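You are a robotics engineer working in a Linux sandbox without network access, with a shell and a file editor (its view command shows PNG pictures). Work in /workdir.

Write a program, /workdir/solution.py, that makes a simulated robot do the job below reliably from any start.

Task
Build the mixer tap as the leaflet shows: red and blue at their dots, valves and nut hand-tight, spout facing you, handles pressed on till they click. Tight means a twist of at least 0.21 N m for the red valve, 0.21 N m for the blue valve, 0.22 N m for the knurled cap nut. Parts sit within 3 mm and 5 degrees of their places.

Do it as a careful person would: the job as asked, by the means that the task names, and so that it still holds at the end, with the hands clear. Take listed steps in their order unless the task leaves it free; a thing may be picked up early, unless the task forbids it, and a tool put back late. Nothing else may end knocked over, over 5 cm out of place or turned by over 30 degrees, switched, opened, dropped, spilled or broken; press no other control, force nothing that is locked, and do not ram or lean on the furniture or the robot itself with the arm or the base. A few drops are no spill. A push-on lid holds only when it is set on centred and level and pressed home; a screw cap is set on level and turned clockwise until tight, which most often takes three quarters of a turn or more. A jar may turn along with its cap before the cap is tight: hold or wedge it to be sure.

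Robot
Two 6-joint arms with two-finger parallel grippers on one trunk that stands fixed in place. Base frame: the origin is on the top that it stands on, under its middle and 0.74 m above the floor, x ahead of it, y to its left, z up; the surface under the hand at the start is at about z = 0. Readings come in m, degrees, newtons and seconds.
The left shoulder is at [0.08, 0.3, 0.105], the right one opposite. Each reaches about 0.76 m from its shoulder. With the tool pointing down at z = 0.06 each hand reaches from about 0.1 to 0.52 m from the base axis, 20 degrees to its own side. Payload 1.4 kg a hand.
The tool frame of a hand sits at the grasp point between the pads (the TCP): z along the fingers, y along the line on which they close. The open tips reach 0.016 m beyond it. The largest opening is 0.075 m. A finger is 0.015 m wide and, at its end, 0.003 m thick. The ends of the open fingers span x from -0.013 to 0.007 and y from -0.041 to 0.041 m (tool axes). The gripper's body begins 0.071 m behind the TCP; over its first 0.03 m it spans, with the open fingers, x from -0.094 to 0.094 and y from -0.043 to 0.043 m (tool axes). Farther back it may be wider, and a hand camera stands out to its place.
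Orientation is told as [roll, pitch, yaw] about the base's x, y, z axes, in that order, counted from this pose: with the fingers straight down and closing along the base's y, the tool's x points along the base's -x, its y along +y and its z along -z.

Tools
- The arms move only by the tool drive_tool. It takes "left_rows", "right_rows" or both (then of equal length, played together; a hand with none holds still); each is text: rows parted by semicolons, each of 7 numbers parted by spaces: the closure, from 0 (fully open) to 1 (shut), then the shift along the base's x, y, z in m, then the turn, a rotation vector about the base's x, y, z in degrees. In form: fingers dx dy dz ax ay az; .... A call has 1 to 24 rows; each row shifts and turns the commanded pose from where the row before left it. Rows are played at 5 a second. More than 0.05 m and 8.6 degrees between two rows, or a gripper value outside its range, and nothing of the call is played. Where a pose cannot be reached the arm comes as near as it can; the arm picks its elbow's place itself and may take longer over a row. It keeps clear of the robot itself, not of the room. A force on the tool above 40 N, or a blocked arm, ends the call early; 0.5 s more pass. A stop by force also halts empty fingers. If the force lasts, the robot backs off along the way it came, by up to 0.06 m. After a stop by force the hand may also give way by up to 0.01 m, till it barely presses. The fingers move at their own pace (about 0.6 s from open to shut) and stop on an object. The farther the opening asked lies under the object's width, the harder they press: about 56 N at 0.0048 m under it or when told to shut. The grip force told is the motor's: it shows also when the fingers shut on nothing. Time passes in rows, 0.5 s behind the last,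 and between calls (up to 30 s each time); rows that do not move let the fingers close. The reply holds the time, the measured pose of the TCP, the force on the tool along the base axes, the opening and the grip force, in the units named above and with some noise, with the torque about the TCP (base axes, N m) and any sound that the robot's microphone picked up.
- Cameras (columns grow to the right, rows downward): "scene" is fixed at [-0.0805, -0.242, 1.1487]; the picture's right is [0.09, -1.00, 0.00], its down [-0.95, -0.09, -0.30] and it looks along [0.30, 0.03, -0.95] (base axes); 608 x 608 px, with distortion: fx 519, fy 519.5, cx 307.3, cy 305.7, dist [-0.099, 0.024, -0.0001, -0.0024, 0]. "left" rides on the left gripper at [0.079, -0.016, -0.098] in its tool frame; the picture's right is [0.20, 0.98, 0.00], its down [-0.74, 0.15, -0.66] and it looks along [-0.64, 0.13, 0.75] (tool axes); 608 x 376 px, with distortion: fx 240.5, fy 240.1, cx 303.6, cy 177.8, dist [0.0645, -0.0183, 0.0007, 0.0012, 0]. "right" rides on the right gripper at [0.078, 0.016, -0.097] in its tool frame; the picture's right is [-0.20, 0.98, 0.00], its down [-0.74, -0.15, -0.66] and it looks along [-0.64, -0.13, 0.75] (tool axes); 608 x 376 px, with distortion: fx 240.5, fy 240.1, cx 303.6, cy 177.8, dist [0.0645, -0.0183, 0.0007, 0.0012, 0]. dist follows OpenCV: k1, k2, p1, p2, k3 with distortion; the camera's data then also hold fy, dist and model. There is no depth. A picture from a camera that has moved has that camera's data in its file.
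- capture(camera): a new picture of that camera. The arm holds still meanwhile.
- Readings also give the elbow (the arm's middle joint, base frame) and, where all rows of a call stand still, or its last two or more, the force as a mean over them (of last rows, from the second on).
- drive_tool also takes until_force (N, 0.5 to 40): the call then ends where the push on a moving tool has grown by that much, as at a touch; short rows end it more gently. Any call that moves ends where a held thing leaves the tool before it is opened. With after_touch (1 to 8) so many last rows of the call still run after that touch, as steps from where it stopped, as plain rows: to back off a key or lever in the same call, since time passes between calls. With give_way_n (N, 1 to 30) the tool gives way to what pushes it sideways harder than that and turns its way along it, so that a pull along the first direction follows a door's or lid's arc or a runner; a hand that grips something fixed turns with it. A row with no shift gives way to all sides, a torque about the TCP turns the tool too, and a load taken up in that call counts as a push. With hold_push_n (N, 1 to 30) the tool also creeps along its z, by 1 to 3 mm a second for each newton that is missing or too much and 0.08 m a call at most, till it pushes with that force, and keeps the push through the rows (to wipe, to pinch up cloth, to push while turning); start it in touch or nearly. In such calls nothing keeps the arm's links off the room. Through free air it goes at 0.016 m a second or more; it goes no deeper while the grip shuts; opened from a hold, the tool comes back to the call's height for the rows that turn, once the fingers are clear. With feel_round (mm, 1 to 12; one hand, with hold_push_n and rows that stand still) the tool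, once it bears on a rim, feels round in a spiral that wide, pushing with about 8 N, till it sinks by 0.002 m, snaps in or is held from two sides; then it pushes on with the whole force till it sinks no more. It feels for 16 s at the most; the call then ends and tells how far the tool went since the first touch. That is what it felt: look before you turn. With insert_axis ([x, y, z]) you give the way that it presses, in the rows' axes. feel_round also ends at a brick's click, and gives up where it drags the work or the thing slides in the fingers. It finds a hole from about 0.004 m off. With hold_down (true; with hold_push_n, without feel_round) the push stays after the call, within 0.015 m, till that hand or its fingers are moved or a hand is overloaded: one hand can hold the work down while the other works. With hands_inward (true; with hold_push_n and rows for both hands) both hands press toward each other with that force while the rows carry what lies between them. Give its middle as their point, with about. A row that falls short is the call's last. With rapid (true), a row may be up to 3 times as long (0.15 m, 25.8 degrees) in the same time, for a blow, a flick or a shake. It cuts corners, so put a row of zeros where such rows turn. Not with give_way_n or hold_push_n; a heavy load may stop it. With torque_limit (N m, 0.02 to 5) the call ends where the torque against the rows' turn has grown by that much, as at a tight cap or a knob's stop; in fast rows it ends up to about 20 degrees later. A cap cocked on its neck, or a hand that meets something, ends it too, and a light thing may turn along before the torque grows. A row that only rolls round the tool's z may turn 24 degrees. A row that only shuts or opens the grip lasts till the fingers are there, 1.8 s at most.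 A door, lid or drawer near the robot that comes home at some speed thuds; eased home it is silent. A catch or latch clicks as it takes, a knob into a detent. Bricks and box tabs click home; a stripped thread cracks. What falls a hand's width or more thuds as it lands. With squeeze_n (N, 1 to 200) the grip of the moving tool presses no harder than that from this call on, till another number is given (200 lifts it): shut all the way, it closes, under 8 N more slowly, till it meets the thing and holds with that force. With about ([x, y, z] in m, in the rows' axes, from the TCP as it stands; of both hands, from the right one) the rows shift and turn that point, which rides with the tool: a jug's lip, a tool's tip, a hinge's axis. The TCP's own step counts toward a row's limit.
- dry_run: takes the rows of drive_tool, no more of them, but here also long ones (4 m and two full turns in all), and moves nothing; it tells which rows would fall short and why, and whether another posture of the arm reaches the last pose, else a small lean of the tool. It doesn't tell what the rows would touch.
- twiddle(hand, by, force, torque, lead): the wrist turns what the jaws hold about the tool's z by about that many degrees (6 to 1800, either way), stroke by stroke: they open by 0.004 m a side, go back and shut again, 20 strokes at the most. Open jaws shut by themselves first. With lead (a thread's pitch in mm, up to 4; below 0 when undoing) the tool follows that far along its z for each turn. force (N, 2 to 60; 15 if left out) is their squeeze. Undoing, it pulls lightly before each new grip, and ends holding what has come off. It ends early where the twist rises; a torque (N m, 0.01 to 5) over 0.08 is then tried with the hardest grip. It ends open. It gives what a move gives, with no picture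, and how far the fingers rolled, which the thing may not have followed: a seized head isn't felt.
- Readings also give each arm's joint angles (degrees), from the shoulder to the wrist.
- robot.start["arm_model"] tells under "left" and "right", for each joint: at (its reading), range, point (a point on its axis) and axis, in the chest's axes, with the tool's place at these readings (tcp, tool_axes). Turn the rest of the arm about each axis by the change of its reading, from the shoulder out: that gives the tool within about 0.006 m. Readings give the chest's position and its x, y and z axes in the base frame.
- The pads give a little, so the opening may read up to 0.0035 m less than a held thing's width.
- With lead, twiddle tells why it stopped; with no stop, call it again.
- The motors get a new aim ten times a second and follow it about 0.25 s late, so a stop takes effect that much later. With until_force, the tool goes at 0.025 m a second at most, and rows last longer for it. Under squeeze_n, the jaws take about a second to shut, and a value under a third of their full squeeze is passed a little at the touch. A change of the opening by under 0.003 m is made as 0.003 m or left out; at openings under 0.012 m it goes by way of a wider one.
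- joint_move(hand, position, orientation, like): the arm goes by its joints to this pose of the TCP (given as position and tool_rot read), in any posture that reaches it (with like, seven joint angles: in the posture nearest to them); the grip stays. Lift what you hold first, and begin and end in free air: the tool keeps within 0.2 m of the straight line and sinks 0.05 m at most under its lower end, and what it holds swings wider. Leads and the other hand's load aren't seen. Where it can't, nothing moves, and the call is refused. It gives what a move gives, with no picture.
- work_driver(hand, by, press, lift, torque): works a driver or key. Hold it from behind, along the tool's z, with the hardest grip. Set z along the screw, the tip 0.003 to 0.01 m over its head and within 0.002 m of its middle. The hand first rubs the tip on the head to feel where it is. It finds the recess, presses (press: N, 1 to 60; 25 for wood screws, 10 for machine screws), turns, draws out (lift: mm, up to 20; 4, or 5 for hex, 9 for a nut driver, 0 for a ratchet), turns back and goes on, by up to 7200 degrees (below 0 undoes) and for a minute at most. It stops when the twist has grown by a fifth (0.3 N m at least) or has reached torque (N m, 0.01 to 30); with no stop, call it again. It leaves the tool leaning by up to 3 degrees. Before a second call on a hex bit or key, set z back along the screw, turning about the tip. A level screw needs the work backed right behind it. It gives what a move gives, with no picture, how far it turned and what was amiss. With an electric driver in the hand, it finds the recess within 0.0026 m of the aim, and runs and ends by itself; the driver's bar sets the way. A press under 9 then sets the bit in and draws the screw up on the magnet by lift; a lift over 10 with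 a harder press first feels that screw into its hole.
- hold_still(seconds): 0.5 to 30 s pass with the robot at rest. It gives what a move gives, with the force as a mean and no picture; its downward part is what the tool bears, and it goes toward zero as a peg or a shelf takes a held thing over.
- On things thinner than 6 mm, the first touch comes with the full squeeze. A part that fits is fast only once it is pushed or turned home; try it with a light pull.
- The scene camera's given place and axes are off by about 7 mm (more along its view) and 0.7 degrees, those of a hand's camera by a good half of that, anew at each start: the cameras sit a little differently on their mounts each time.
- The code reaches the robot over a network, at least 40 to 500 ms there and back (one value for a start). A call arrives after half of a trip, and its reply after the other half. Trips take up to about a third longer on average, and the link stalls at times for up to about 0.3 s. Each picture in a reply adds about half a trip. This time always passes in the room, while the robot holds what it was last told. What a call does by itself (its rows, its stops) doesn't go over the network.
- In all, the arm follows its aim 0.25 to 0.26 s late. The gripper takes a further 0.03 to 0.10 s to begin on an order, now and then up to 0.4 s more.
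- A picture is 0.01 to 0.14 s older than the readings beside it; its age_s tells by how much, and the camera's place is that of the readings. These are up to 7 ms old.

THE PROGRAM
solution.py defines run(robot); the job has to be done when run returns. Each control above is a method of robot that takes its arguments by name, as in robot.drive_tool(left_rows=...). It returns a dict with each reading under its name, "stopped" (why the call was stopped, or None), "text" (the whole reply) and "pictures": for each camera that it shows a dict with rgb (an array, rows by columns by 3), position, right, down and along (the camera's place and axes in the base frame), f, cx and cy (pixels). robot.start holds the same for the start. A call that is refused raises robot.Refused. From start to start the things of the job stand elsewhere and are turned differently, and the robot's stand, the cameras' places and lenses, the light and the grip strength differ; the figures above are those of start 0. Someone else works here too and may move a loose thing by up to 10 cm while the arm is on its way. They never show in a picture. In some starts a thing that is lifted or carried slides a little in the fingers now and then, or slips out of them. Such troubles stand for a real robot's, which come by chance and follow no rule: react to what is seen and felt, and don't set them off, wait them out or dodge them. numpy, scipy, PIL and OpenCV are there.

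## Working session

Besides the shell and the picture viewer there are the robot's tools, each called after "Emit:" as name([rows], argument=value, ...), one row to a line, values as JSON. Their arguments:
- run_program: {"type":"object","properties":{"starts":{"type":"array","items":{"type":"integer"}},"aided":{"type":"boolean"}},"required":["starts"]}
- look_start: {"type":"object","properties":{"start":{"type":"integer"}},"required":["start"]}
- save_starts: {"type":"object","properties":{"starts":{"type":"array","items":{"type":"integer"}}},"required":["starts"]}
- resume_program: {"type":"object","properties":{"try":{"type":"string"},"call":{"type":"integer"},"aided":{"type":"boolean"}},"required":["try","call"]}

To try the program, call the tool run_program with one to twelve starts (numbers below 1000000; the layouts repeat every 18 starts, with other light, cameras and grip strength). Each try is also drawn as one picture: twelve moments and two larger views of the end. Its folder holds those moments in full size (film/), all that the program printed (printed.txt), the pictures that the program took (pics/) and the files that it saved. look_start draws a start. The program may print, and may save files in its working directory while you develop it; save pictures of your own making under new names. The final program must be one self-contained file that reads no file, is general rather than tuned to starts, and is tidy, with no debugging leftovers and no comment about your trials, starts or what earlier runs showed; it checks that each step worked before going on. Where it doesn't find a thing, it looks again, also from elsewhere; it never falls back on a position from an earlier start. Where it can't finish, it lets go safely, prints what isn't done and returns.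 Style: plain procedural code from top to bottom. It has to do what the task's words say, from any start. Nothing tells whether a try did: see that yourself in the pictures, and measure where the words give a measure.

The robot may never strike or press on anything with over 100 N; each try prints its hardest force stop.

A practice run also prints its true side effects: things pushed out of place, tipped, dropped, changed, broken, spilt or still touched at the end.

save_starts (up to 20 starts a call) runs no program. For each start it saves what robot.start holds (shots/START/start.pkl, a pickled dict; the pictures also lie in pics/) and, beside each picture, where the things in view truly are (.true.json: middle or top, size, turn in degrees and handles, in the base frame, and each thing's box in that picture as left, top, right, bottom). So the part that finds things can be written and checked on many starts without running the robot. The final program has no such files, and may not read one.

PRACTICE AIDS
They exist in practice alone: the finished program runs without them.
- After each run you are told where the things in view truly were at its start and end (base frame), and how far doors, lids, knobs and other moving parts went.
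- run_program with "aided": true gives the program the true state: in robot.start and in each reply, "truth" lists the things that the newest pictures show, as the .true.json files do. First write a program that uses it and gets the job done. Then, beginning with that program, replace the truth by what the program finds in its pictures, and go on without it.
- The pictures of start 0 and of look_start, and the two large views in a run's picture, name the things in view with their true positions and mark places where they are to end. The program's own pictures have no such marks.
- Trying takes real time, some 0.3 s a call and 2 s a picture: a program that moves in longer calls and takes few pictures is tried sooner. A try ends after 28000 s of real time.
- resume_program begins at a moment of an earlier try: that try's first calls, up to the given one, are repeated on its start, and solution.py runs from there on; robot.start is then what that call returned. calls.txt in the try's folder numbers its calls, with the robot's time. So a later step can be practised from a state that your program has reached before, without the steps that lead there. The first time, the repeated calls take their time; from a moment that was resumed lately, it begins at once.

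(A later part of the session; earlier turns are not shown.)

```bash
cd /workdir && cat src/d_shapes.py src/e_calib.py; cat ed.py
```

```text
# ---------------------------------------------------------------- the things of the job

PLATE_TOP, SOCKET_TOP, BOSS_TOP, POST_TOP, STUD_TOP = 62.2, 81.4, 85.0, 117.0, 130.0
SOCKETS = {"red": (0.0, 76.0), "blue": (0.0, -76.0)}
DOTS = np.array([[-11, 38.1, PLATE_TOP], [-11, -38.1, PLATE_TOP]])
TAP = shape(
    [rim(r, z, at) for at in SOCKETS.values() for r, z in ((16, SOCKET_TOP), (9.3, BOSS_TOP))]
    + [rim(6.8, PLATE_TOP, dot) for dot in DOTS] + [rim(10.9, POST_TOP), rim(4.9, STUD_TOP)]
    + [line((x, -79, PLATE_TOP), (x, 92, PLATE_TOP)) for x in (-27, 27)]
    + [rim(27, PLATE_TOP, (0, -79), 180, 360), line((-13, 106, PLATE_TOP), (13, 106, PLATE_TOP)),
       rim(14, PLATE_TOP, (13, 92), 0, 90), rim(14, PLATE_TOP, (-13, 92), 90, 180)],
    [rod(16, 65, SOCKET_TOP, at) for at in SOCKETS.values()] + [rod(10.9, 65, POST_TOP), rod(4.9, POST_TOP, STUD_TOP)],
    [rod(10.8, 62, BOSS_TOP, at) for at in SOCKETS.values()])
TAP_SOLIDS = np.r_[TAP.solids, [rod(27, 40, PLATE_TOP, (0, y)) for y in np.linspace(-79, 79, 7)],
                   [bar((x, -120, z), (x, 120, z), r) for x, z, r in ((0, 25, 30), (-36, 38, 9), (36, 38, 9))],
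                   [bar((-45, y, z), (45, y, z), 10) for y in (-111, 111) for z in (10, 24, 37)]]
ROOM = [block((0, 0), (45, 120), 46), block((0, 0), (12, 140), 4), block((0, 0), (27, 106), PLATE_TOP, 14),
        pillar((0, 0), 11, POST_TOP), pillar((0, 0), 5, STUD_TOP),
        *[pillar(at, 16, BOSS_TOP) for at in SOCKETS.values()],
        block((0, -850), (2000, 500), 900),
        block((0, 864), (2000, 500), 55), block((0, 900), (2000, 500), 120)]
HEADROOM = block((0, 0), (2000, 2000), 45)  # kept on the way, for things that may have been moved


def flat_ring(outer, inner, low, high, shaded=True):
    """A ring with eased edges. Where it is shaded, the upper edge of its hole shows all round."""
    rims = [rim(inner, high), rim(outer, high), rim(outer, low), rim(inner + 0.5, low)]
    return shape(rims[:shaded], solids=[rod(outer, low, high, bore=inner)], soft=rims[shaded:])


def grip_at(level, width, reach, frame=np.eye(4), step=10, aside=0):
    """A way to hold a part, at a level on its axis or in a frame that starts from there.

    The fingers shut along y, turned about z by steps; their tips reach so far past the origin,
    and the middle between them lies so far aside of it.
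    """
    frame = shift(level * UP) @ frame
    return Record(frame=frame, point=origin(frame), width=width, reach=reach, step=step, aside=aside)


def kind(name, form, height, grips=(), paint=(), squeeze=200, colour=None, symmetry=0, falls=()):
    """A kind of thing.

    Its first grip is the one by which it is fitted.
    A fall is the tilt and the roll at which a part of chrome comes to lie when it topples.
    """
    top = form.edges[0, 2]
    return Record(name=name, form=form, height=height, grips=grips, squeeze=squeeze, falls=falls,
                  paint=[(shade, points[:, :3]) for shade, points in paint], colour=colour, symmetry=symmetry,
                  middle=np.array([0, 0, height / 2]), least=0.45 if height < 6 else 0.3, top=top,
                  supports=(0, 8 if name == "spout" else 10),
                  radii=np.unique(length(form.edges[abs(form.edges[:, 2] - top) < 0.5, :2]).round(1)))


SPOKES = [bar((a * x, a * y, 21), (b * x, b * y, 21), radius)
          for a, b, radius in ((10, 19, 2.3), (21.5, 24.5, 4.1)) for x, y in ((1, 0), (0, 1), (-1, 0), (0, -1))]
KNOB_ENDS = [moved_lines(rim(3.6, 24.5), shift(21 * UP) @ spin(2, yaw) @ spin(1, 90)) for yaw in (0, 90, 180, 270)]
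TUBE_PATH = [(17, 19.4), (40, 27.7), (82, 60.5), (103, 63), (117, 53), (117, 30)]
TUBE = [bar((a[0], 0, a[1]), (b[0], 0, b[1]), 7.4) for a, b in zip(TUBE_PATH, TUBE_PATH[1:])]
VALVE = shape([rim(8.55, 0.4), rim(14.9, 16.2), rim(14.9, 33.1), rim(6.95, 38.3), rim(3.9, 61.2)],
              [rod(8.6, 0.4, 16.2), rod(15.1, 16.2, 33.1), rod(6.95, 33.1, 38.3), rod(3.9, 38.3, 61.2)])
SHROUD = shape([rim(7.7, 46.4), rim(22, 0), rim(18.6, 0), rim(22, 42.5)], [rod(22, 0, 42.5)],
               [rod(20.3, 40, 46.2)], [rim(20.3, 46.2)])
SPOUT = shape([rim(17.5, 48.7), rim(11.5, 48.7), rim(17.5, 0), rim(11.5, 0)], [rod(17.5, 0, 48.2)] + TUBE)
NUT = shape([rim(15.8, 18.9), rim(17.5, 0), rim(5.5, 0)], [rod(17.5, 0, 14.7)], [rod(15.8, 14, 18.9), rod(6, 18, 22)])
HANDLE = shape([rim(8.5, 29.1), rim(10.3, 26.6), rim(10.5, 0.2)] + KNOB_ENDS, [rod(10.55, 0.2, 16)] + SPOKES,
               [rod(9, 15, 25), rod(10.3, 24, 26.6), rod(8.5, 24, 29.1)])
VALVE_GRIPS = [grip_at(26, 30, 5), grip_at(8, 17, 5), grip_at(50, 7.5, 4)]
SPOUT_GRIPS = [grip_at(34, 35.5, 12), grip_at(39, 35.5, 7)] + [
    grip_at(z, 15.5, 5, shift([x, 0, 0]) @ spin(1, slope), 20) for x, z, slope in ((52, 37, 52), (72, 52.7, 52))]
HANDLE_GRIPS = [grip_at(21, 50, 6, step=90)] + [
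    grip_at(21, 39.5, 5, spin(2, yaw) @ shift([15, 0, 0]), 180) for yaw in (45, 135, 225, 315)]
SHROUD_GRIPS = [grip_at(30, 44, 9), grip_at(14, 44, 9), grip_at(23, 46.4, -6, spin(0, 90), 180)]
NUT_GRIPS = [grip_at(10, 35, 5.5), grip_at(10, 21, -3, spin(0, 90), 180)]
WALL_GRIPS = [grip_at(2.5, 4.6, 0, aside=aside) for aside in (14.5, -14.5)]
KINDS = {k.name: k for k in [
    *[kind(colour + " valve", VALVE, 62, VALVE_GRIPS,
           [(colour, rim(10, 25)), ("brass", line((0, 0, 46), (0, 0, 60), step=2))], colour=colour)
      for colour in SOCKETS],
    kind("large ring", flat_ring(19, 11.5, 0.25, 3.75), 4, [grip_at(2, 37.5, 4), grip_at(2, 37.5, 0)],
         [("white", rim(15, 4))], 12),
    kind("small ring", flat_ring(11.05, 4.55, 0.25, 3.75), 4, [grip_at(2, 21.5, 5.5), grip_at(2, 21.5, 0)],
         [("white", rim(8, 4))], 12),
    kind("washer", flat_ring(16.8, 12.25, 0.45, 4.55, False), 5, [grip_at(2.5, 34, 3.5)],
         [("black", rim(14, 5))], 5),
    kind("spout", SPOUT, 48.7, SPOUT_GRIPS, [("plain", rim(14.5, 48.7))], symmetry=1,
         falls=[(slope, roll) for slope in (90, 55, 25) for roll in (84, -84)]),
    *[kind(colour + " handle", HANDLE, 28, HANDLE_GRIPS, [(colour, rim(5, 29))], colour=colour, symmetry=4,
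           falls=[(63, 45), (106, 45), (180, 0)]) for colour in SOCKETS],
    kind("shroud", SHROUD, 46.4, SHROUD_GRIPS, [("plain", rim(14, 46))], falls=[(90, 0), (180, 0)]),
    kind("nut", NUT, 22, NUT_GRIPS, [("plain", np.r_[rim(4, 21.5), rim(11, 20.5)])], falls=[(90, 0), (172, 0)])]}

PEG_SEAT = 18.0
PEGS = [(x, y, r) for x, r in ((-100, 15), (-33, 13.5), (35, 9), (100, 15)) for y in (-32, 32)]
TRAY = kind("tray", shape([line((-135, -62.5, 10), (135, -62.5, 10), (135, 62.5, 10), (-135, 62.5, 10),
                                (-135, -62.5, 10), step=8)], solids=[rod(r, 10, 21.5, (x, y)) for x, y, r in PEGS]), 10)
REST = kind("rest", shape([line((-100, -35, 8), (100, -35, 8), (100, 35, 8), (-100, 35, 8), (-100, -35, 8), step=8)],
                          solids=[rod(12, 8, 43, (64, 0))]), 8)
SLABS = {"tray": (135, 62.5), "rest": (100, 35)}


def thing(sort, pose, fitted=None, score=1.0):
    """A thing at a pose; fitted names the step that has put it on the tap, score tells how well it showed."""
    return Record(kind=sort, pose=pose, fitted=fitted, score=score)


def leaflet_blocks(foot, half_width):
    """The leaflet, which leans back from its foot, as a flight of steps."""
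    return [block(carry(foot, [300, 0, 0]), (312 - 0.57 * low, half_width), low + 30, 0, azimuth(foot[:3, 0]))
            for low in range(0, 280, 30)]


def blocks_of(item):
    """A thing as obstacles."""
    blocks = []
    for solid in moved_solids(item.kind.form.solids, item.pose):
        a, b, radius = solid[:3], solid[3:6], solid[6]
        level = length(unit(b - a)[:2])
        half = length((b - a)[:2]) / 2 + radius * np.sqrt(max(1 - level**2, 0))
        blocks.append(block((a + b) / 2, (half, radius), max(a[2], b[2]) + radius * level,
                            min(half, radius) * (level < 0.7), azimuth(b - a)))
    if item.kind.name in SLABS:
        blocks.append(block(origin(item.pose), SLABS[item.kind.name], item.kind.height, 0, azimuth(item.pose[:3, 0])))
    return blocks


def balls_of(sort):
    """Balls along the rims of a thing's cylinders."""
    balls = []
    for solid in sort.form.solids:
        a, b, radius = solid[:3], solid[3:6], solid[6]
        across = np.linalg.svd((b - a)[None])[2][1:]
        size = min(radius, length(b - a) / 2, 5)
        circle = rim(radius - size, 0)[::2, :2] @ across if radius > 8 else np.zeros((1, 3))
        for middle in (a + size * unit(b - a), b - size * unit(b - a)):
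            balls.append(np.c_[middle + circle, np.full(len(circle), size if radius > 8 else radius)])
    return np.concatenate(balls)


def laid(sort, slope, roll):
    """The pose of a part on the table over the origin, tilted by the slope and rolled about its axis."""
    balls = balls_of(sort)
    pose = spin(1, slope) @ spin(2, roll) @ shift(-(balls[:, :3].max(0) + balls[:, :3].min(0)) / 2)
    return lifted(pose, (balls[:, 3] - carry(pose, balls[:, :3])[:, 2]).max())


def known(name):
    return [item for item in S.things if item.kind.name == name and not item.fitted]


def moving_balls():
    balls = hand_balls(S.opening)
    if S.held:
        load = balls_of(S.held.kind)
        balls = np.r_[balls, np.c_[carry(S.hold, load[:, :3]), load[:, 3]]]
    return balls


def obstacles(without=None):
    base = origin(arm_foot(S.errors)) - origin(ARM_FOOT)
    blocks = [block((0, 0), (2000, 2000), S.unknown), pillar(base, 45, 900), pillar(origin(arm_foot(S.errors)), 55, 90)]
    others = [item for item in S.things if item not in (without, S.held)]
    return blocks + ROOM + S.leaflet + S.clutter + [b for item in others for b in blocks_of(item)]


def screens(without=None):
    """The cylinders that may hide something from the camera."""
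    return np.concatenate([TAP_SOLIDS] + [moved_solids(item.kind.form.solids, item.pose)
                                          for item in S.things if item is not without])


# ---------------------------------------------------------------- finding the tap, and the arm's errors

def colour_mask(view, colour):
    r, g, b = np.moveaxis(cv2.GaussianBlur(view.rgb, (0, 0), 0.8).astype(np.float32), 2, 0)
    if colour == "red":
        return (r > 2.0 * g + 8) & (r > 1.9 * b + 8) & (g < 1.6 * b + 15) & (view.free > 0)
    return (b > 1.7 * r + 10) & (b > 1.3 * g + 5) & (view.free > 0)


def blobs(mask, least=12):
    """The middle and the area in pixels of each patch of a mask."""
    _, _, stats, middles = cv2.connectedComponentsWithStats(mask.astype(np.uint8))
    keep = np.flatnonzero(stats[1:, 4] >= least) + 1
    return middles[keep], stats[keep, 4]


def patch_radius(view, uv, area, point):
    """The radius of a level disc at the point that would fill this many pixels."""
    corners = project(view, point + np.eye(3)) - project(view, point)
    return np.sqrt(area / np.pi / max(abs(np.linalg.det(corners[:2, :2])), 1e-6))


def tap_poses(view, red_ray, blue_ray):
    """Poses of the tap, a little tilted in all ways, that put its dots on these rays."""
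    tilts = motion(np.c_[grid(np.arange(-8, 8.1, 1), np.arange(-8, 8.1, 1)), np.zeros((289, 4))])
    red, blue = (ray / -(tilts[:, :3, 2] @ ray)[:, None] for ray in (red_ray, blue_ray))
    scale = length(DOTS[0] - DOTS[1]) / length(red - blue)[:, None]
    poses = tilts @ spin(2, azimuth(np.einsum("nji,nj->ni", tilts[:, :3, :3], red - blue)) - 90)
    poses[:, :3, 3] = origin(view.eye) + red * scale - carry(poses, DOTS[0])
    return poses


def find_tap(view):
    """Fits the tap where a red and a blue dot show at the right distance from each other."""
    dots = {}
    for colour in ("red", "blue"):
        dots[colour] = []
        for uv, area in zip(*blobs(colour_mask(view, colour))):
            point = on_level(view, uv, PLATE_TOP)[0]
            if 4 < patch_radius(view, uv, area, point) < 10:
                dots[colour].append((point, rays(view, uv)[0]))
    best = None
    for (red, red_ray), (blue, blue_ray) in itertools.product(dots["red"], dots["blue"]):
        if 55 < length(red - blue) < 105:
            pose, _ = best_pose(view, TAP, tap_poses(view, red_ray, blue_ray))
            found = fit([view], TAP, pose, [3, 3, 3, 5, 5, 5])
            note("tap", found.match, found.count, numbers(found.pose))  #D
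            if found.match > 0.5 and found.count > 120 and (best is None or found.match > best.match):
                best = found
    return best


def camera_slopes(q, errors):
    """The camera's poses, and how the world seems to move in them as each error grows."""
    eye = true_tool(q, errors) @ true_mount(errors)
    others = [true_tool(q, e) @ true_mount(e) for e in errors + 1e-3 * np.diag(ERROR_SPREAD)]
    return eye, np.stack([numbers(other @ inverse(eye)) for other in others], axis=-1) / 1e-3


def add_sighting(view, found):
    """Keeps where the camera stood by the tap's outline, and how surely."""
    to_pivot = shift(origin(found.pose) - found.x[3:])
    lever = np.stack([numbers(inverse(to_pivot) @ motion(x) @ to_pivot) for x in 1e-3 * np.eye(6)], 1) / 1e-3
    covariance = np.linalg.inv(lever.T @ found.information @ lever + 1e-3 * np.eye(6))
    covariance += np.diag([0.05, 0.05, 0.05, 0.25, 0.25, 0.25]) ** 2
    S.sightings.append((view.q, inverse(found.pose) @ view.eye, np.linalg.inv(np.linalg.cholesky(covariance))))


def solve_errors():
    """The arm's errors that best explain all sightings of the tap; returns their covariance."""
    q, eyes, weights = (np.array(column) for column in zip(*S.sightings))
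    for _ in range(5):
        eye, slopes = camera_slopes(q, S.errors)
        misses = (weights @ numbers(eyes @ inverse(eye))[..., None])[..., 0]
        trust = 1 / np.sqrt(1 + (length(misses) / max(4, 2 * np.median(length(misses)))) ** 2)
        rows = np.r_[(weights @ slopes * trust[:, None, None]).reshape(-1, 24), S.error_weights]
        wanted = np.r_[(misses * trust[:, None]).ravel(), S.error_weights @ ((S.error_prior - S.errors) / ERROR_SPREAD)]
        S.errors = S.errors + ERROR_SPREAD * np.linalg.lstsq(rows, wanted, rcond=None)[0]
    note("misses", length(misses), "\n errors", S.errors)  #D
    return np.linalg.inv(rows.T @ rows)


def measure_mount(views):
    """Finds how the camera sits on its mount from the outline of the open fingers."""
    still = Record(**vars(views[0]))
    still.image = np.median([view.image for view in views], axis=0).astype(np.float32)
    still.free, still.edges, still.eye = np.ones_like(still.free), None, np.eye(4)
    form = shape([line(*finger_points(still.opening, side, points), step=1.5)
                  for side in (1, -1) for points in (FINGER_BACK[:5], FINGER_PAD[:5])])
    offsets = grid(np.arange(-8, 8.1, 0.8), np.arange(-8, 8.1, 0.8), np.arange(-15, 15.1, 1.5))
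    nominal = inverse(CAMERA_MOUNT)
    pose, _ = best_pose(blurred(still, 1.5), form, shift(offsets) @ nominal)
    found = fit([still], form, pose, ERROR_SPREAD[18:], pivot=np.eye(4), prior=nominal)
    note("mount", found.match, found.count, -found.x)  #D
    if found.match < 0.5:
        return False
    S.error_prior[18:] = numbers(inverse(motion(found.x)))
    scaled = found.information / 4 * np.outer(ERROR_SPREAD[18:], ERROR_SPREAD[18:])
    S.error_weights[18:, 18:] = np.linalg.cholesky(scaled + np.eye(6)).T
    return True


def lookouts():
    """Joint angles, high over the table, from which the hand may take a picture."""
    azimuths, out, height, lean, bank, roll = grid(
        np.arange(-90, 91, 15), (100, 160, 220, 280, 340, 400, 460), (150, 190, 230), (-8, 3, 14, 25, 36),
        (-14, 0, 14), (-100, -50, 0, 50, 100)).T
    poses = spin(2, azimuths) @ shift(np.c_[out, 0 * out, height]) @ spin(1, -lean) @ spin(0, bank) @ spin(2, roll) @ DOWN
    poses = shift(origin(arm_foot(S.errors))) @ poses
    q = joints_for(poses)
    keep = (joint_margin(q) > 6) & (abs(q[:, 0]) < 75) & ((bank == 0) | (np.arange(len(q)) % 7 == 0))
    return q[keep][arm_room(q[keep], hand_balls(75)[::-2], obstacles()).min(1) > 25]


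def in_sight(q, points):
    """Which points the camera would see past the fingers from each of these joint angles, and from how far."""
    eyes = true_tool(q) @ true_mount(S.errors)
    local = carry(inverse(eyes), points)
    free = cv2.erode(S.open_view.free, np.ones((21, 21), np.uint8), borderValue=0)
    return sample(free, pixels(S.open_view, local), cv2.INTER_NEAREST) > 0, length(local), eyes


def raise_hands():
    """Lifts both hands clear of everything; the left one then stays out of the way."""
    rows = {}
    for side, swing in (("left", 15), ("right", 0)):
        start = np.delete(S.reading[side + "_joint angles"], 2)
        begin = forward(start)
        poses = [shift(origin(begin) + [out, 0, up]) @ attitude(start[0], lean)
                 for out, up, lean in ((0, 14, 1), (2, 30, 6), (4, 50, 13), (0, 72, 20), (-15, 95, 25), (-40, 110, 27))]
        path = [start, *backward(np.array(poses))]
        path += [path[-1] + [swing * share, 0, 0, 0, 0, 0] for share in (0.33, 0.67, 1, 1)]
        rows[side + "_rows"] = ";".join(row_texts(path, 0))
    take_reading(S.robot.drive_tool(**rows))
    if S.reading["stopped"]:
        raise Failed("the hands could not be raised")


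def first_sight_of_tap():
    for out, height, lean, swing in [(*place, swing) for place in ((190, 205, 17), (270, 205, 18))
                                     for swing in (15, -8, 38)]:
        goal = backward(spin(2, swing) @ shift([out, 0, height]) @ attitude(0, lean))
        path = joint_line(S.q, goal)
        play(np.r_[path, path[-1:], path[-1:]])
        view = look()
        found = find_tap(view)
        if found:
            add_sighting(view, found)
            S.foot_guess = S.foot_guess - origin(found.pose) * [1, 1, 0]
            return view
    raise Failed("the tap was not found")


def calibrate():
    """Finds the tap and looks at it from many postures to learn where the hand truly is."""
    S.foot_guess, S.errors, S.sightings = origin(ARM_FOOT), np.zeros(24), []
    S.error_prior, S.error_weights = np.zeros(24), np.eye(24)
    S.open_view = first_sight_of_tap()
    views = [S.open_view]
    covariance = solve_errors()
    q = lookouts()
    marks = np.r_[DOTS, [[x, y, PLATE_TOP] for x in (-27, 27) for y in (-100, -40, 40, 100)],
                  [[0, 76, BOSS_TOP], [0, -76, BOSS_TOP], [0, 0, STUD_TOP]]]
    seen, distance, eyes = in_sight(q, marks)
    clear_dots = np.array([not hidden(DOTS, origin(eye), TAP.solids, -7).any() for eye in eyes])
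    steep = (eyes[:, 2, 3] - PLATE_TOP) / distance[:, :2].max(1) > 0.55
    q = q[seen[:, :2].all(1) & (seen.mean(1) > 0.75) & (distance[:, :2].max(1) < 310) & clear_dots & steep]
    slopes = camera_slopes(q, S.errors)[1] / np.array([0.1, 0.1, 0.1, 0.4, 0.4, 0.4])[:, None]
    note("calibration views", len(q))  #D
    while len(S.sightings) < 12 and len(views) < 24 and len(q):
        gain = np.linalg.slogdet(np.eye(6) + slopes @ covariance @ np.swapaxes(slopes, 1, 2))[1]
        strain = abs(q - S.q).max(1)
        best = np.argmax(gain - strain * (0.4 if len(S.sightings) < 2 else 0.012) - 99 * (strain < 15))
        goal, q, slopes = q[best], np.delete(q, best, 0), np.delete(slopes, best, 0)
        if not try_travel(goal):
            continue
        views.append(look())
        found = find_tap(views[-1])
        if found:
            add_sighting(views[-1], found)
            covariance = solve_errors()
        if len(views) == 5 and measure_mount(views):
            covariance = solve_errors()
    if len(S.sightings) < 7 or not measure_mount(views):
        raise Failed("the hand's camera could not be calibrated")
    solve_errors()
    for view in views:
        pose_view(view)
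    return views


def sub(f,*pairs):
    p='/workdir/src/'+f+'.py';s=open(p).read()
    for a,b in zip(pairs[::2],pairs[1::2]):
        assert s.count(a)==1,(f,s.count(a),a);s=s.replace(a,b)
    open(p,'w').write(s)
def redef(f,name,new):
    import re
    p='/workdir/src/'+f+'.py';s=open(p).read()
    m=re.search(r'^def %s\(.*?(?=^\S|\Z)'%name,s,re.S|re.M) if False else None
    i=s.index('\ndef %s('%name)+1;m=re.search(r'\n\n\n(?=\S)',s[i:]);j=i+m.start() if m else len(s.rstrip('\n'))
    s=s[:i]+new.strip('\n')+s[j:] if new.strip() else s[:i]+s[j:].lstrip('\n')
    open(p,'w').write(s)
```

```bash
cd /workdir && cat src/c_see.py; awk 'length>120 && !/#D$/ {print FILENAME": "FNR": "length}' src/*.py
```

```text
# ---------------------------------------------------------------- pictures

def make_view(picture, q, opening):
    rgb = np.ascontiguousarray(picture["rgb"], np.uint8)
    lens = np.array([[picture["f"], 0, picture["cx"]], [0, picture["fy"], picture["cy"]], [0, 0, 1]])
    view = Record(rgb=rgb, lens=lens, dist=np.array(picture["dist"], float), q=q, opening=opening,
                  image=cv2.GaussianBlur((rgb / np.float32(255)) ** 0.75 * 255, (0, 0), 0.5), edges=None)
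    pose_view(view)
    return view


def pose_view(view):
    view.tool = true_tool(view.q)
    view.eye = view.tool @ true_mount(S.errors)
    view.free = finger_mask(view)


def pixels(view, local):
    """Where points, given in the camera's frame, show in the picture; far outside if behind it."""
    depth = np.maximum(local[..., 2], 1.0)
    x, y = local[..., 0] / depth, local[..., 1] / depth
    r2 = np.minimum(x * x + y * y, 3.0)
    k1, k2, p1, p2 = view.dist[:4]
    gain = 1 + k1 * r2 + k2 * r2 * r2
    u = x * gain + 2 * p1 * x * y + p2 * (r2 + 2 * x * x)
    v = y * gain + p1 * (r2 + 2 * y * y) + 2 * p2 * x * y
    return np.stack([u, v], -1) * np.diag(view.lens)[:2] + view.lens[:2, 2]


def project(view, points):
    return pixels(view, carry(inverse(view.eye), points))


def rays(view, uv):
    flat = cv2.undistortPoints(np.asarray(uv, float).reshape(-1, 1, 2), view.lens, view.dist).reshape(-1, 2)
    return unit(np.c_[flat, np.ones(len(flat))] @ view.eye[:3, :3].T)


def on_level(view, uv, height):
    ray = rays(view, uv)
    return origin(view.eye) + ray * ((height - view.eye[2, 3]) / np.minimum(ray[:, 2:], -1e-3))


def sample(image, uv, how=cv2.INTER_LINEAR):
    flat = np.asarray(uv, np.float32).reshape(-1, 2)
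    padded = np.resize(flat, (len(flat) // 1024 + 1, 1024, 2))
    values = cv2.remap(image, padded, None, how).reshape((-1,) + image.shape[2:])
    return values[:len(flat)].reshape(uv.shape[:-1] + image.shape[2:])


def is_free(view, uv):
    return sample(view.free, uv, cv2.INTER_NEAREST) > 0


def finger_points(opening, side, points):
    return np.array(points, float) * [1, side, 1] + [0, side * opening / 2, 0]


def finger_mask(view):
    """Marks the part of the picture that the gripper leaves free."""
    free = np.zeros(view.rgb.shape[:2], np.uint8)
    free[3:262, 3:-3] = 1
    camera = inverse(view.eye) @ view.tool
    for side in (1, -1):
        back = finger_points(view.opening, side, FINGER_BACK)
        pad = finger_points(view.opening, side, FINGER_PAD)
        outline = pixels(view, carry(camera, np.r_[back[::-1], pad])).round().astype(np.int32)
        cv2.fillPoly(free, [outline], 0)
        cv2.polylines(free, [outline], True, 0, 5)
    return free


# ---------------------------------------------------------------- outlines of things

def rim(radius, height, centre=(0, 0), start=0, end=360):
    count = int(np.clip(radius * (end - start) / 130, 4 + (end - start) / 40, 48))
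    angle = np.radians(start + (np.arange(count) + 0.5) * (end - start) / count)
    cos, sin = np.cos(angle), np.sin(angle)
    return np.c_[centre[0] + radius * cos, centre[1] + radius * sin, height + 0 * cos, -sin, cos, 0 * cos]


def line(*corners, step=4.0):
    pieces = []
    for a, b in zip(np.array(corners[:-1], float), np.array(corners[1:], float)):
        count = max(int(length(b - a) / step), 1)
        share = (np.arange(count)[:, None] + 0.5) / count
        pieces.append(np.c_[a + share * (b - a), np.tile(unit(b - a), (count, 1))])
    return np.concatenate(pieces)


def bar(a, b, radius, bore=0.0):
    return [*a, *b, radius, bore]


def rod(radius, low, high, centre=(0, 0), bore=0.0):
    return bar((*centre, low), (*centre, high), radius, bore)


def shape(edges, rods=(), solids=(), soft=()):
    """Sharp edges, cylinders whose sides show, and cylinders that only hide what is behind them.

    Soft edges show only where they stand against the background.
    """
    sides = [np.c_[piece, np.full(len(piece), way * r[6])] for r in rods for way in (1, -1)
             for piece in [line(r[:3], r[3:6], step=2.5)]]
    edges = [np.c_[edge, np.full(len(edge), flag)] for flag, group in enumerate((edges, soft)) for edge in group]
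    return Record(edges=np.concatenate(edges), sides=np.concatenate(sides + [np.zeros((0, 7))]),
                  solids=np.array(list(rods) + list(solids), float).reshape(-1, 8))


def moved_lines(lines, pose):
    return np.c_[carry(pose, lines[:, :3]), lines[:, 3:6] @ pose[:3, :3].T, lines[:, 6:]]


def moved_solids(solids, pose):
    return np.c_[carry(pose, solids[:, :3]), carry(pose, solids[:, 3:6]), solids[:, 6:]]


def hidden(points, eye, solids, skin=0.3):
    """Which points lie behind one of the cylinders, as seen from the eye."""
    axis = unit(solids[:, 3:6] - solids[:, :3])
    height = length(solids[:, 3:6] - solids[:, :3])
    start = points[:, None] - solids[:, :3]
    way = (eye - points)[:, None]
    start_z, way_z = (start * axis).sum(2), (way * axis).sum(2) + 1e-9
    a = (way * way).sum(2) - way_z**2 + 1e-9
    b = (start * way).sum(2) - start_z * way_z
    c = (start * start).sum(2) - start_z**2
    square = b * b - a * (c - (solids[:, 6] - skin) ** 2)
    root = np.sqrt(np.maximum(square, 0))
    low, high = (skin - start_z) / way_z, (height - skin - start_z) / way_z
    enter = np.maximum(np.maximum((-b - root) / a, np.minimum(low, high)), 0)
    leave = np.minimum(np.minimum((-b + root) / a, np.maximum(low, high)), 1)
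    widest = np.maximum((a * enter + 2 * b) * enter, (a * leave + 2 * b) * leave) + c
    return ((square > 0) & (leave > enter) & (widest >= (solids[:, 7] + skin) ** 2 * (solids[:, 7] > 0))).any(1)


def outline(form, eye):
    """The points and directions of a shape's edges that face an eye given in the shape's frame."""
    middle, axis, radius = form.sides[:, :3], form.sides[:, 3:6], form.sides[:, 6:]
    toward = eye - middle
    toward -= axis * (toward * axis).sum(1, keepdims=True)
    near = np.minimum(abs(radius) / length(toward)[:, None], 0.99)
    side = abs(radius) * near * unit(toward) + radius * np.sqrt(1 - near**2) * np.cross(axis, unit(toward))
    points, ways = np.r_[form.edges[:, :3], middle + side], np.r_[form.edges[:, 3:6], axis]
    shown = ~hidden(points, eye, form.solids)
    soft = np.flatnonzero(form.edges[:, 6])
    shown[soft] &= ~hidden(points[soft], 2 * points[soft] - eye, form.solids)
    return points[shown], ways[shown]


def seen_outline(view, form, pose, screens):
    """The same in the world, without what the fingers or the screening cylinders hide."""
    points, ways = outline(form, origin(inverse(pose) @ view.eye))
    points, ways = carry(pose, points), ways @ pose[:3, :3].T
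    shown = is_free(view, project(view, points))
    if screens is not None and len(screens):
        shown[shown] = ~hidden(points[shown], origin(view.eye), screens)
    return points[shown], ways[shown]


def normals(view, points, ways):
    uv = project(view, points)
    along = unit(project(view, points + 0.1 * ways) - uv)
    return uv, along[..., ::-1] * [1, -1]


def edge_map(view):
    """Strength and doubled direction of the picture's edges, sharp and blurred."""
    if view.edges is None:
        gx, gy = (cv2.Sobel(view.image, cv2.CV_32F, *d, scale=1 / 8) for d in ((1, 0), (0, 1)))
        xx, yy, xy = (gx * gx).sum(2), (gy * gy).sum(2), (gx * gy).sum(2)
        field = np.dstack([xx - yy, 2 * xy]) / (xx + yy + 90)[..., None] * view.free[..., None]
        view.edges = field.astype(np.float32)
    return view.edges


def edge_scores(view, points, ways):
    """How well each point of an outline lies on an edge, from -1 to 1."""
    uv, n = normals(view, points, ways)
    field = sample(edge_map(view), uv)
    return field[..., 0] * (n[..., 0] ** 2 - n[..., 1] ** 2) + field[..., 1] * 2 * n[..., 0] * n[..., 1]


def pose_scores(view, form, poses, screens=None):
    """How well the picture's edges bear out each of some poses that lie near the middle one."""
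    middle = poses[len(poses) // 2]
    points, ways = seen_outline(view, form, middle, screens)
    if len(points) < 8:
        return 1e-9 * (np.arange(len(poses)) == len(poses) // 2)
    stride = len(points) // 150 + 1
    moves = poses @ inverse(middle)
    ways = ways[::stride] @ np.swapaxes(moves[:, :3, :3], 1, 2)
    return edge_scores(view, carry(moves, points[::stride]), ways).mean(1)


def best_pose(view, form, poses, screens=None):
    scores = pose_scores(view, form, poses, screens)
    return poses[scores.argmax()], scores.max()


def blurred(view, amount):
    return Record(**{**vars(view), "edges": cv2.GaussianBlur(edge_map(view), (0, 0), amount)})


def nearest_edges(view, uv, normal, reach):
    """The distance along each normal to the picture's edge, and that edge's weight."""
    steps = np.arange(-reach - 0.5, reach + 0.51, 0.25)
    profile = sample(view.image, uv[:, None] + steps[:, None] * normal[:, None], cv2.INTER_CUBIC)
    slope, steps = length(profile[:, 4:] - profile[:, :-4]), steps[2:-2]
    best = (slope * np.exp(-0.5 * (steps / reach) ** 2)).argmax(1)
    strength = slope[np.arange(len(best)), best]
    found = (best > 0) & (best < len(steps) - 1) & (strength > 7)
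    return steps[best], found * np.minimum(strength / 22, 1)


def fit(views, form, pose, spread, pivot=None, screens=None, prior=None, reaches=(4, 3, 2.5, 2, 1.5, 1.5)):
    """Moves a pose until the shape's outline lies on the edges in the pictures.

    spread tells how far it may turn about and shift along the pivot's axes from the prior pose.
    """
    prior = pose if prior is None else prior
    pivot = shift(origin(prior)) if pivot is None else pivot
    x = numbers(inverse(pivot) @ pose @ inverse(prior) @ pivot)
    stiffness = np.diag(1 / np.array(spread, float) ** 2)
    for reach in reaches:
        information, pull, matched, count = np.zeros((6, 6)), -stiffness @ x, 0.0, 0
        nudges = pivot @ motion(x + 0.01 * np.eye(6)) @ inverse(pivot @ motion(x))
        for view in views:
            points, ways = seen_outline(view, form, pose, screens)
            if len(points) < 4:
                continue
            uv, normal = normals(view, points, ways)
            gap, weight = nearest_edges(view, uv, normal, reach)
            slopes = ((project(view, carry(nudges, points)) - uv) * normal).sum(2) / 0.01
            matched += np.sum(weight * (abs(gap) < 0.8))
            count += len(points)
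            weight = weight / (1 + (3 * gap / reach) ** 2) / 0.6
            information += (slopes * weight) @ slopes.T
            pull += slopes @ (weight * gap)
        x = x + np.linalg.solve(information + stiffness, pull)
        pose = pivot @ motion(x) @ inverse(pivot) @ prior
    return Record(pose=pose, x=x, information=information, match=matched / max(count, 1), count=count)


src/e_calib.py: 108: 122
src/f_find.py: 42: 123
src/f_find.py: 266: 126
src/f_find.py: 351: 122
src/g_plan.py: 95: 143
src/h_handle.py: 109: 136
src/i_steps.py: 41: 122
src/i_steps.py: 168: 127
src/i_steps.py: 333: 123
```

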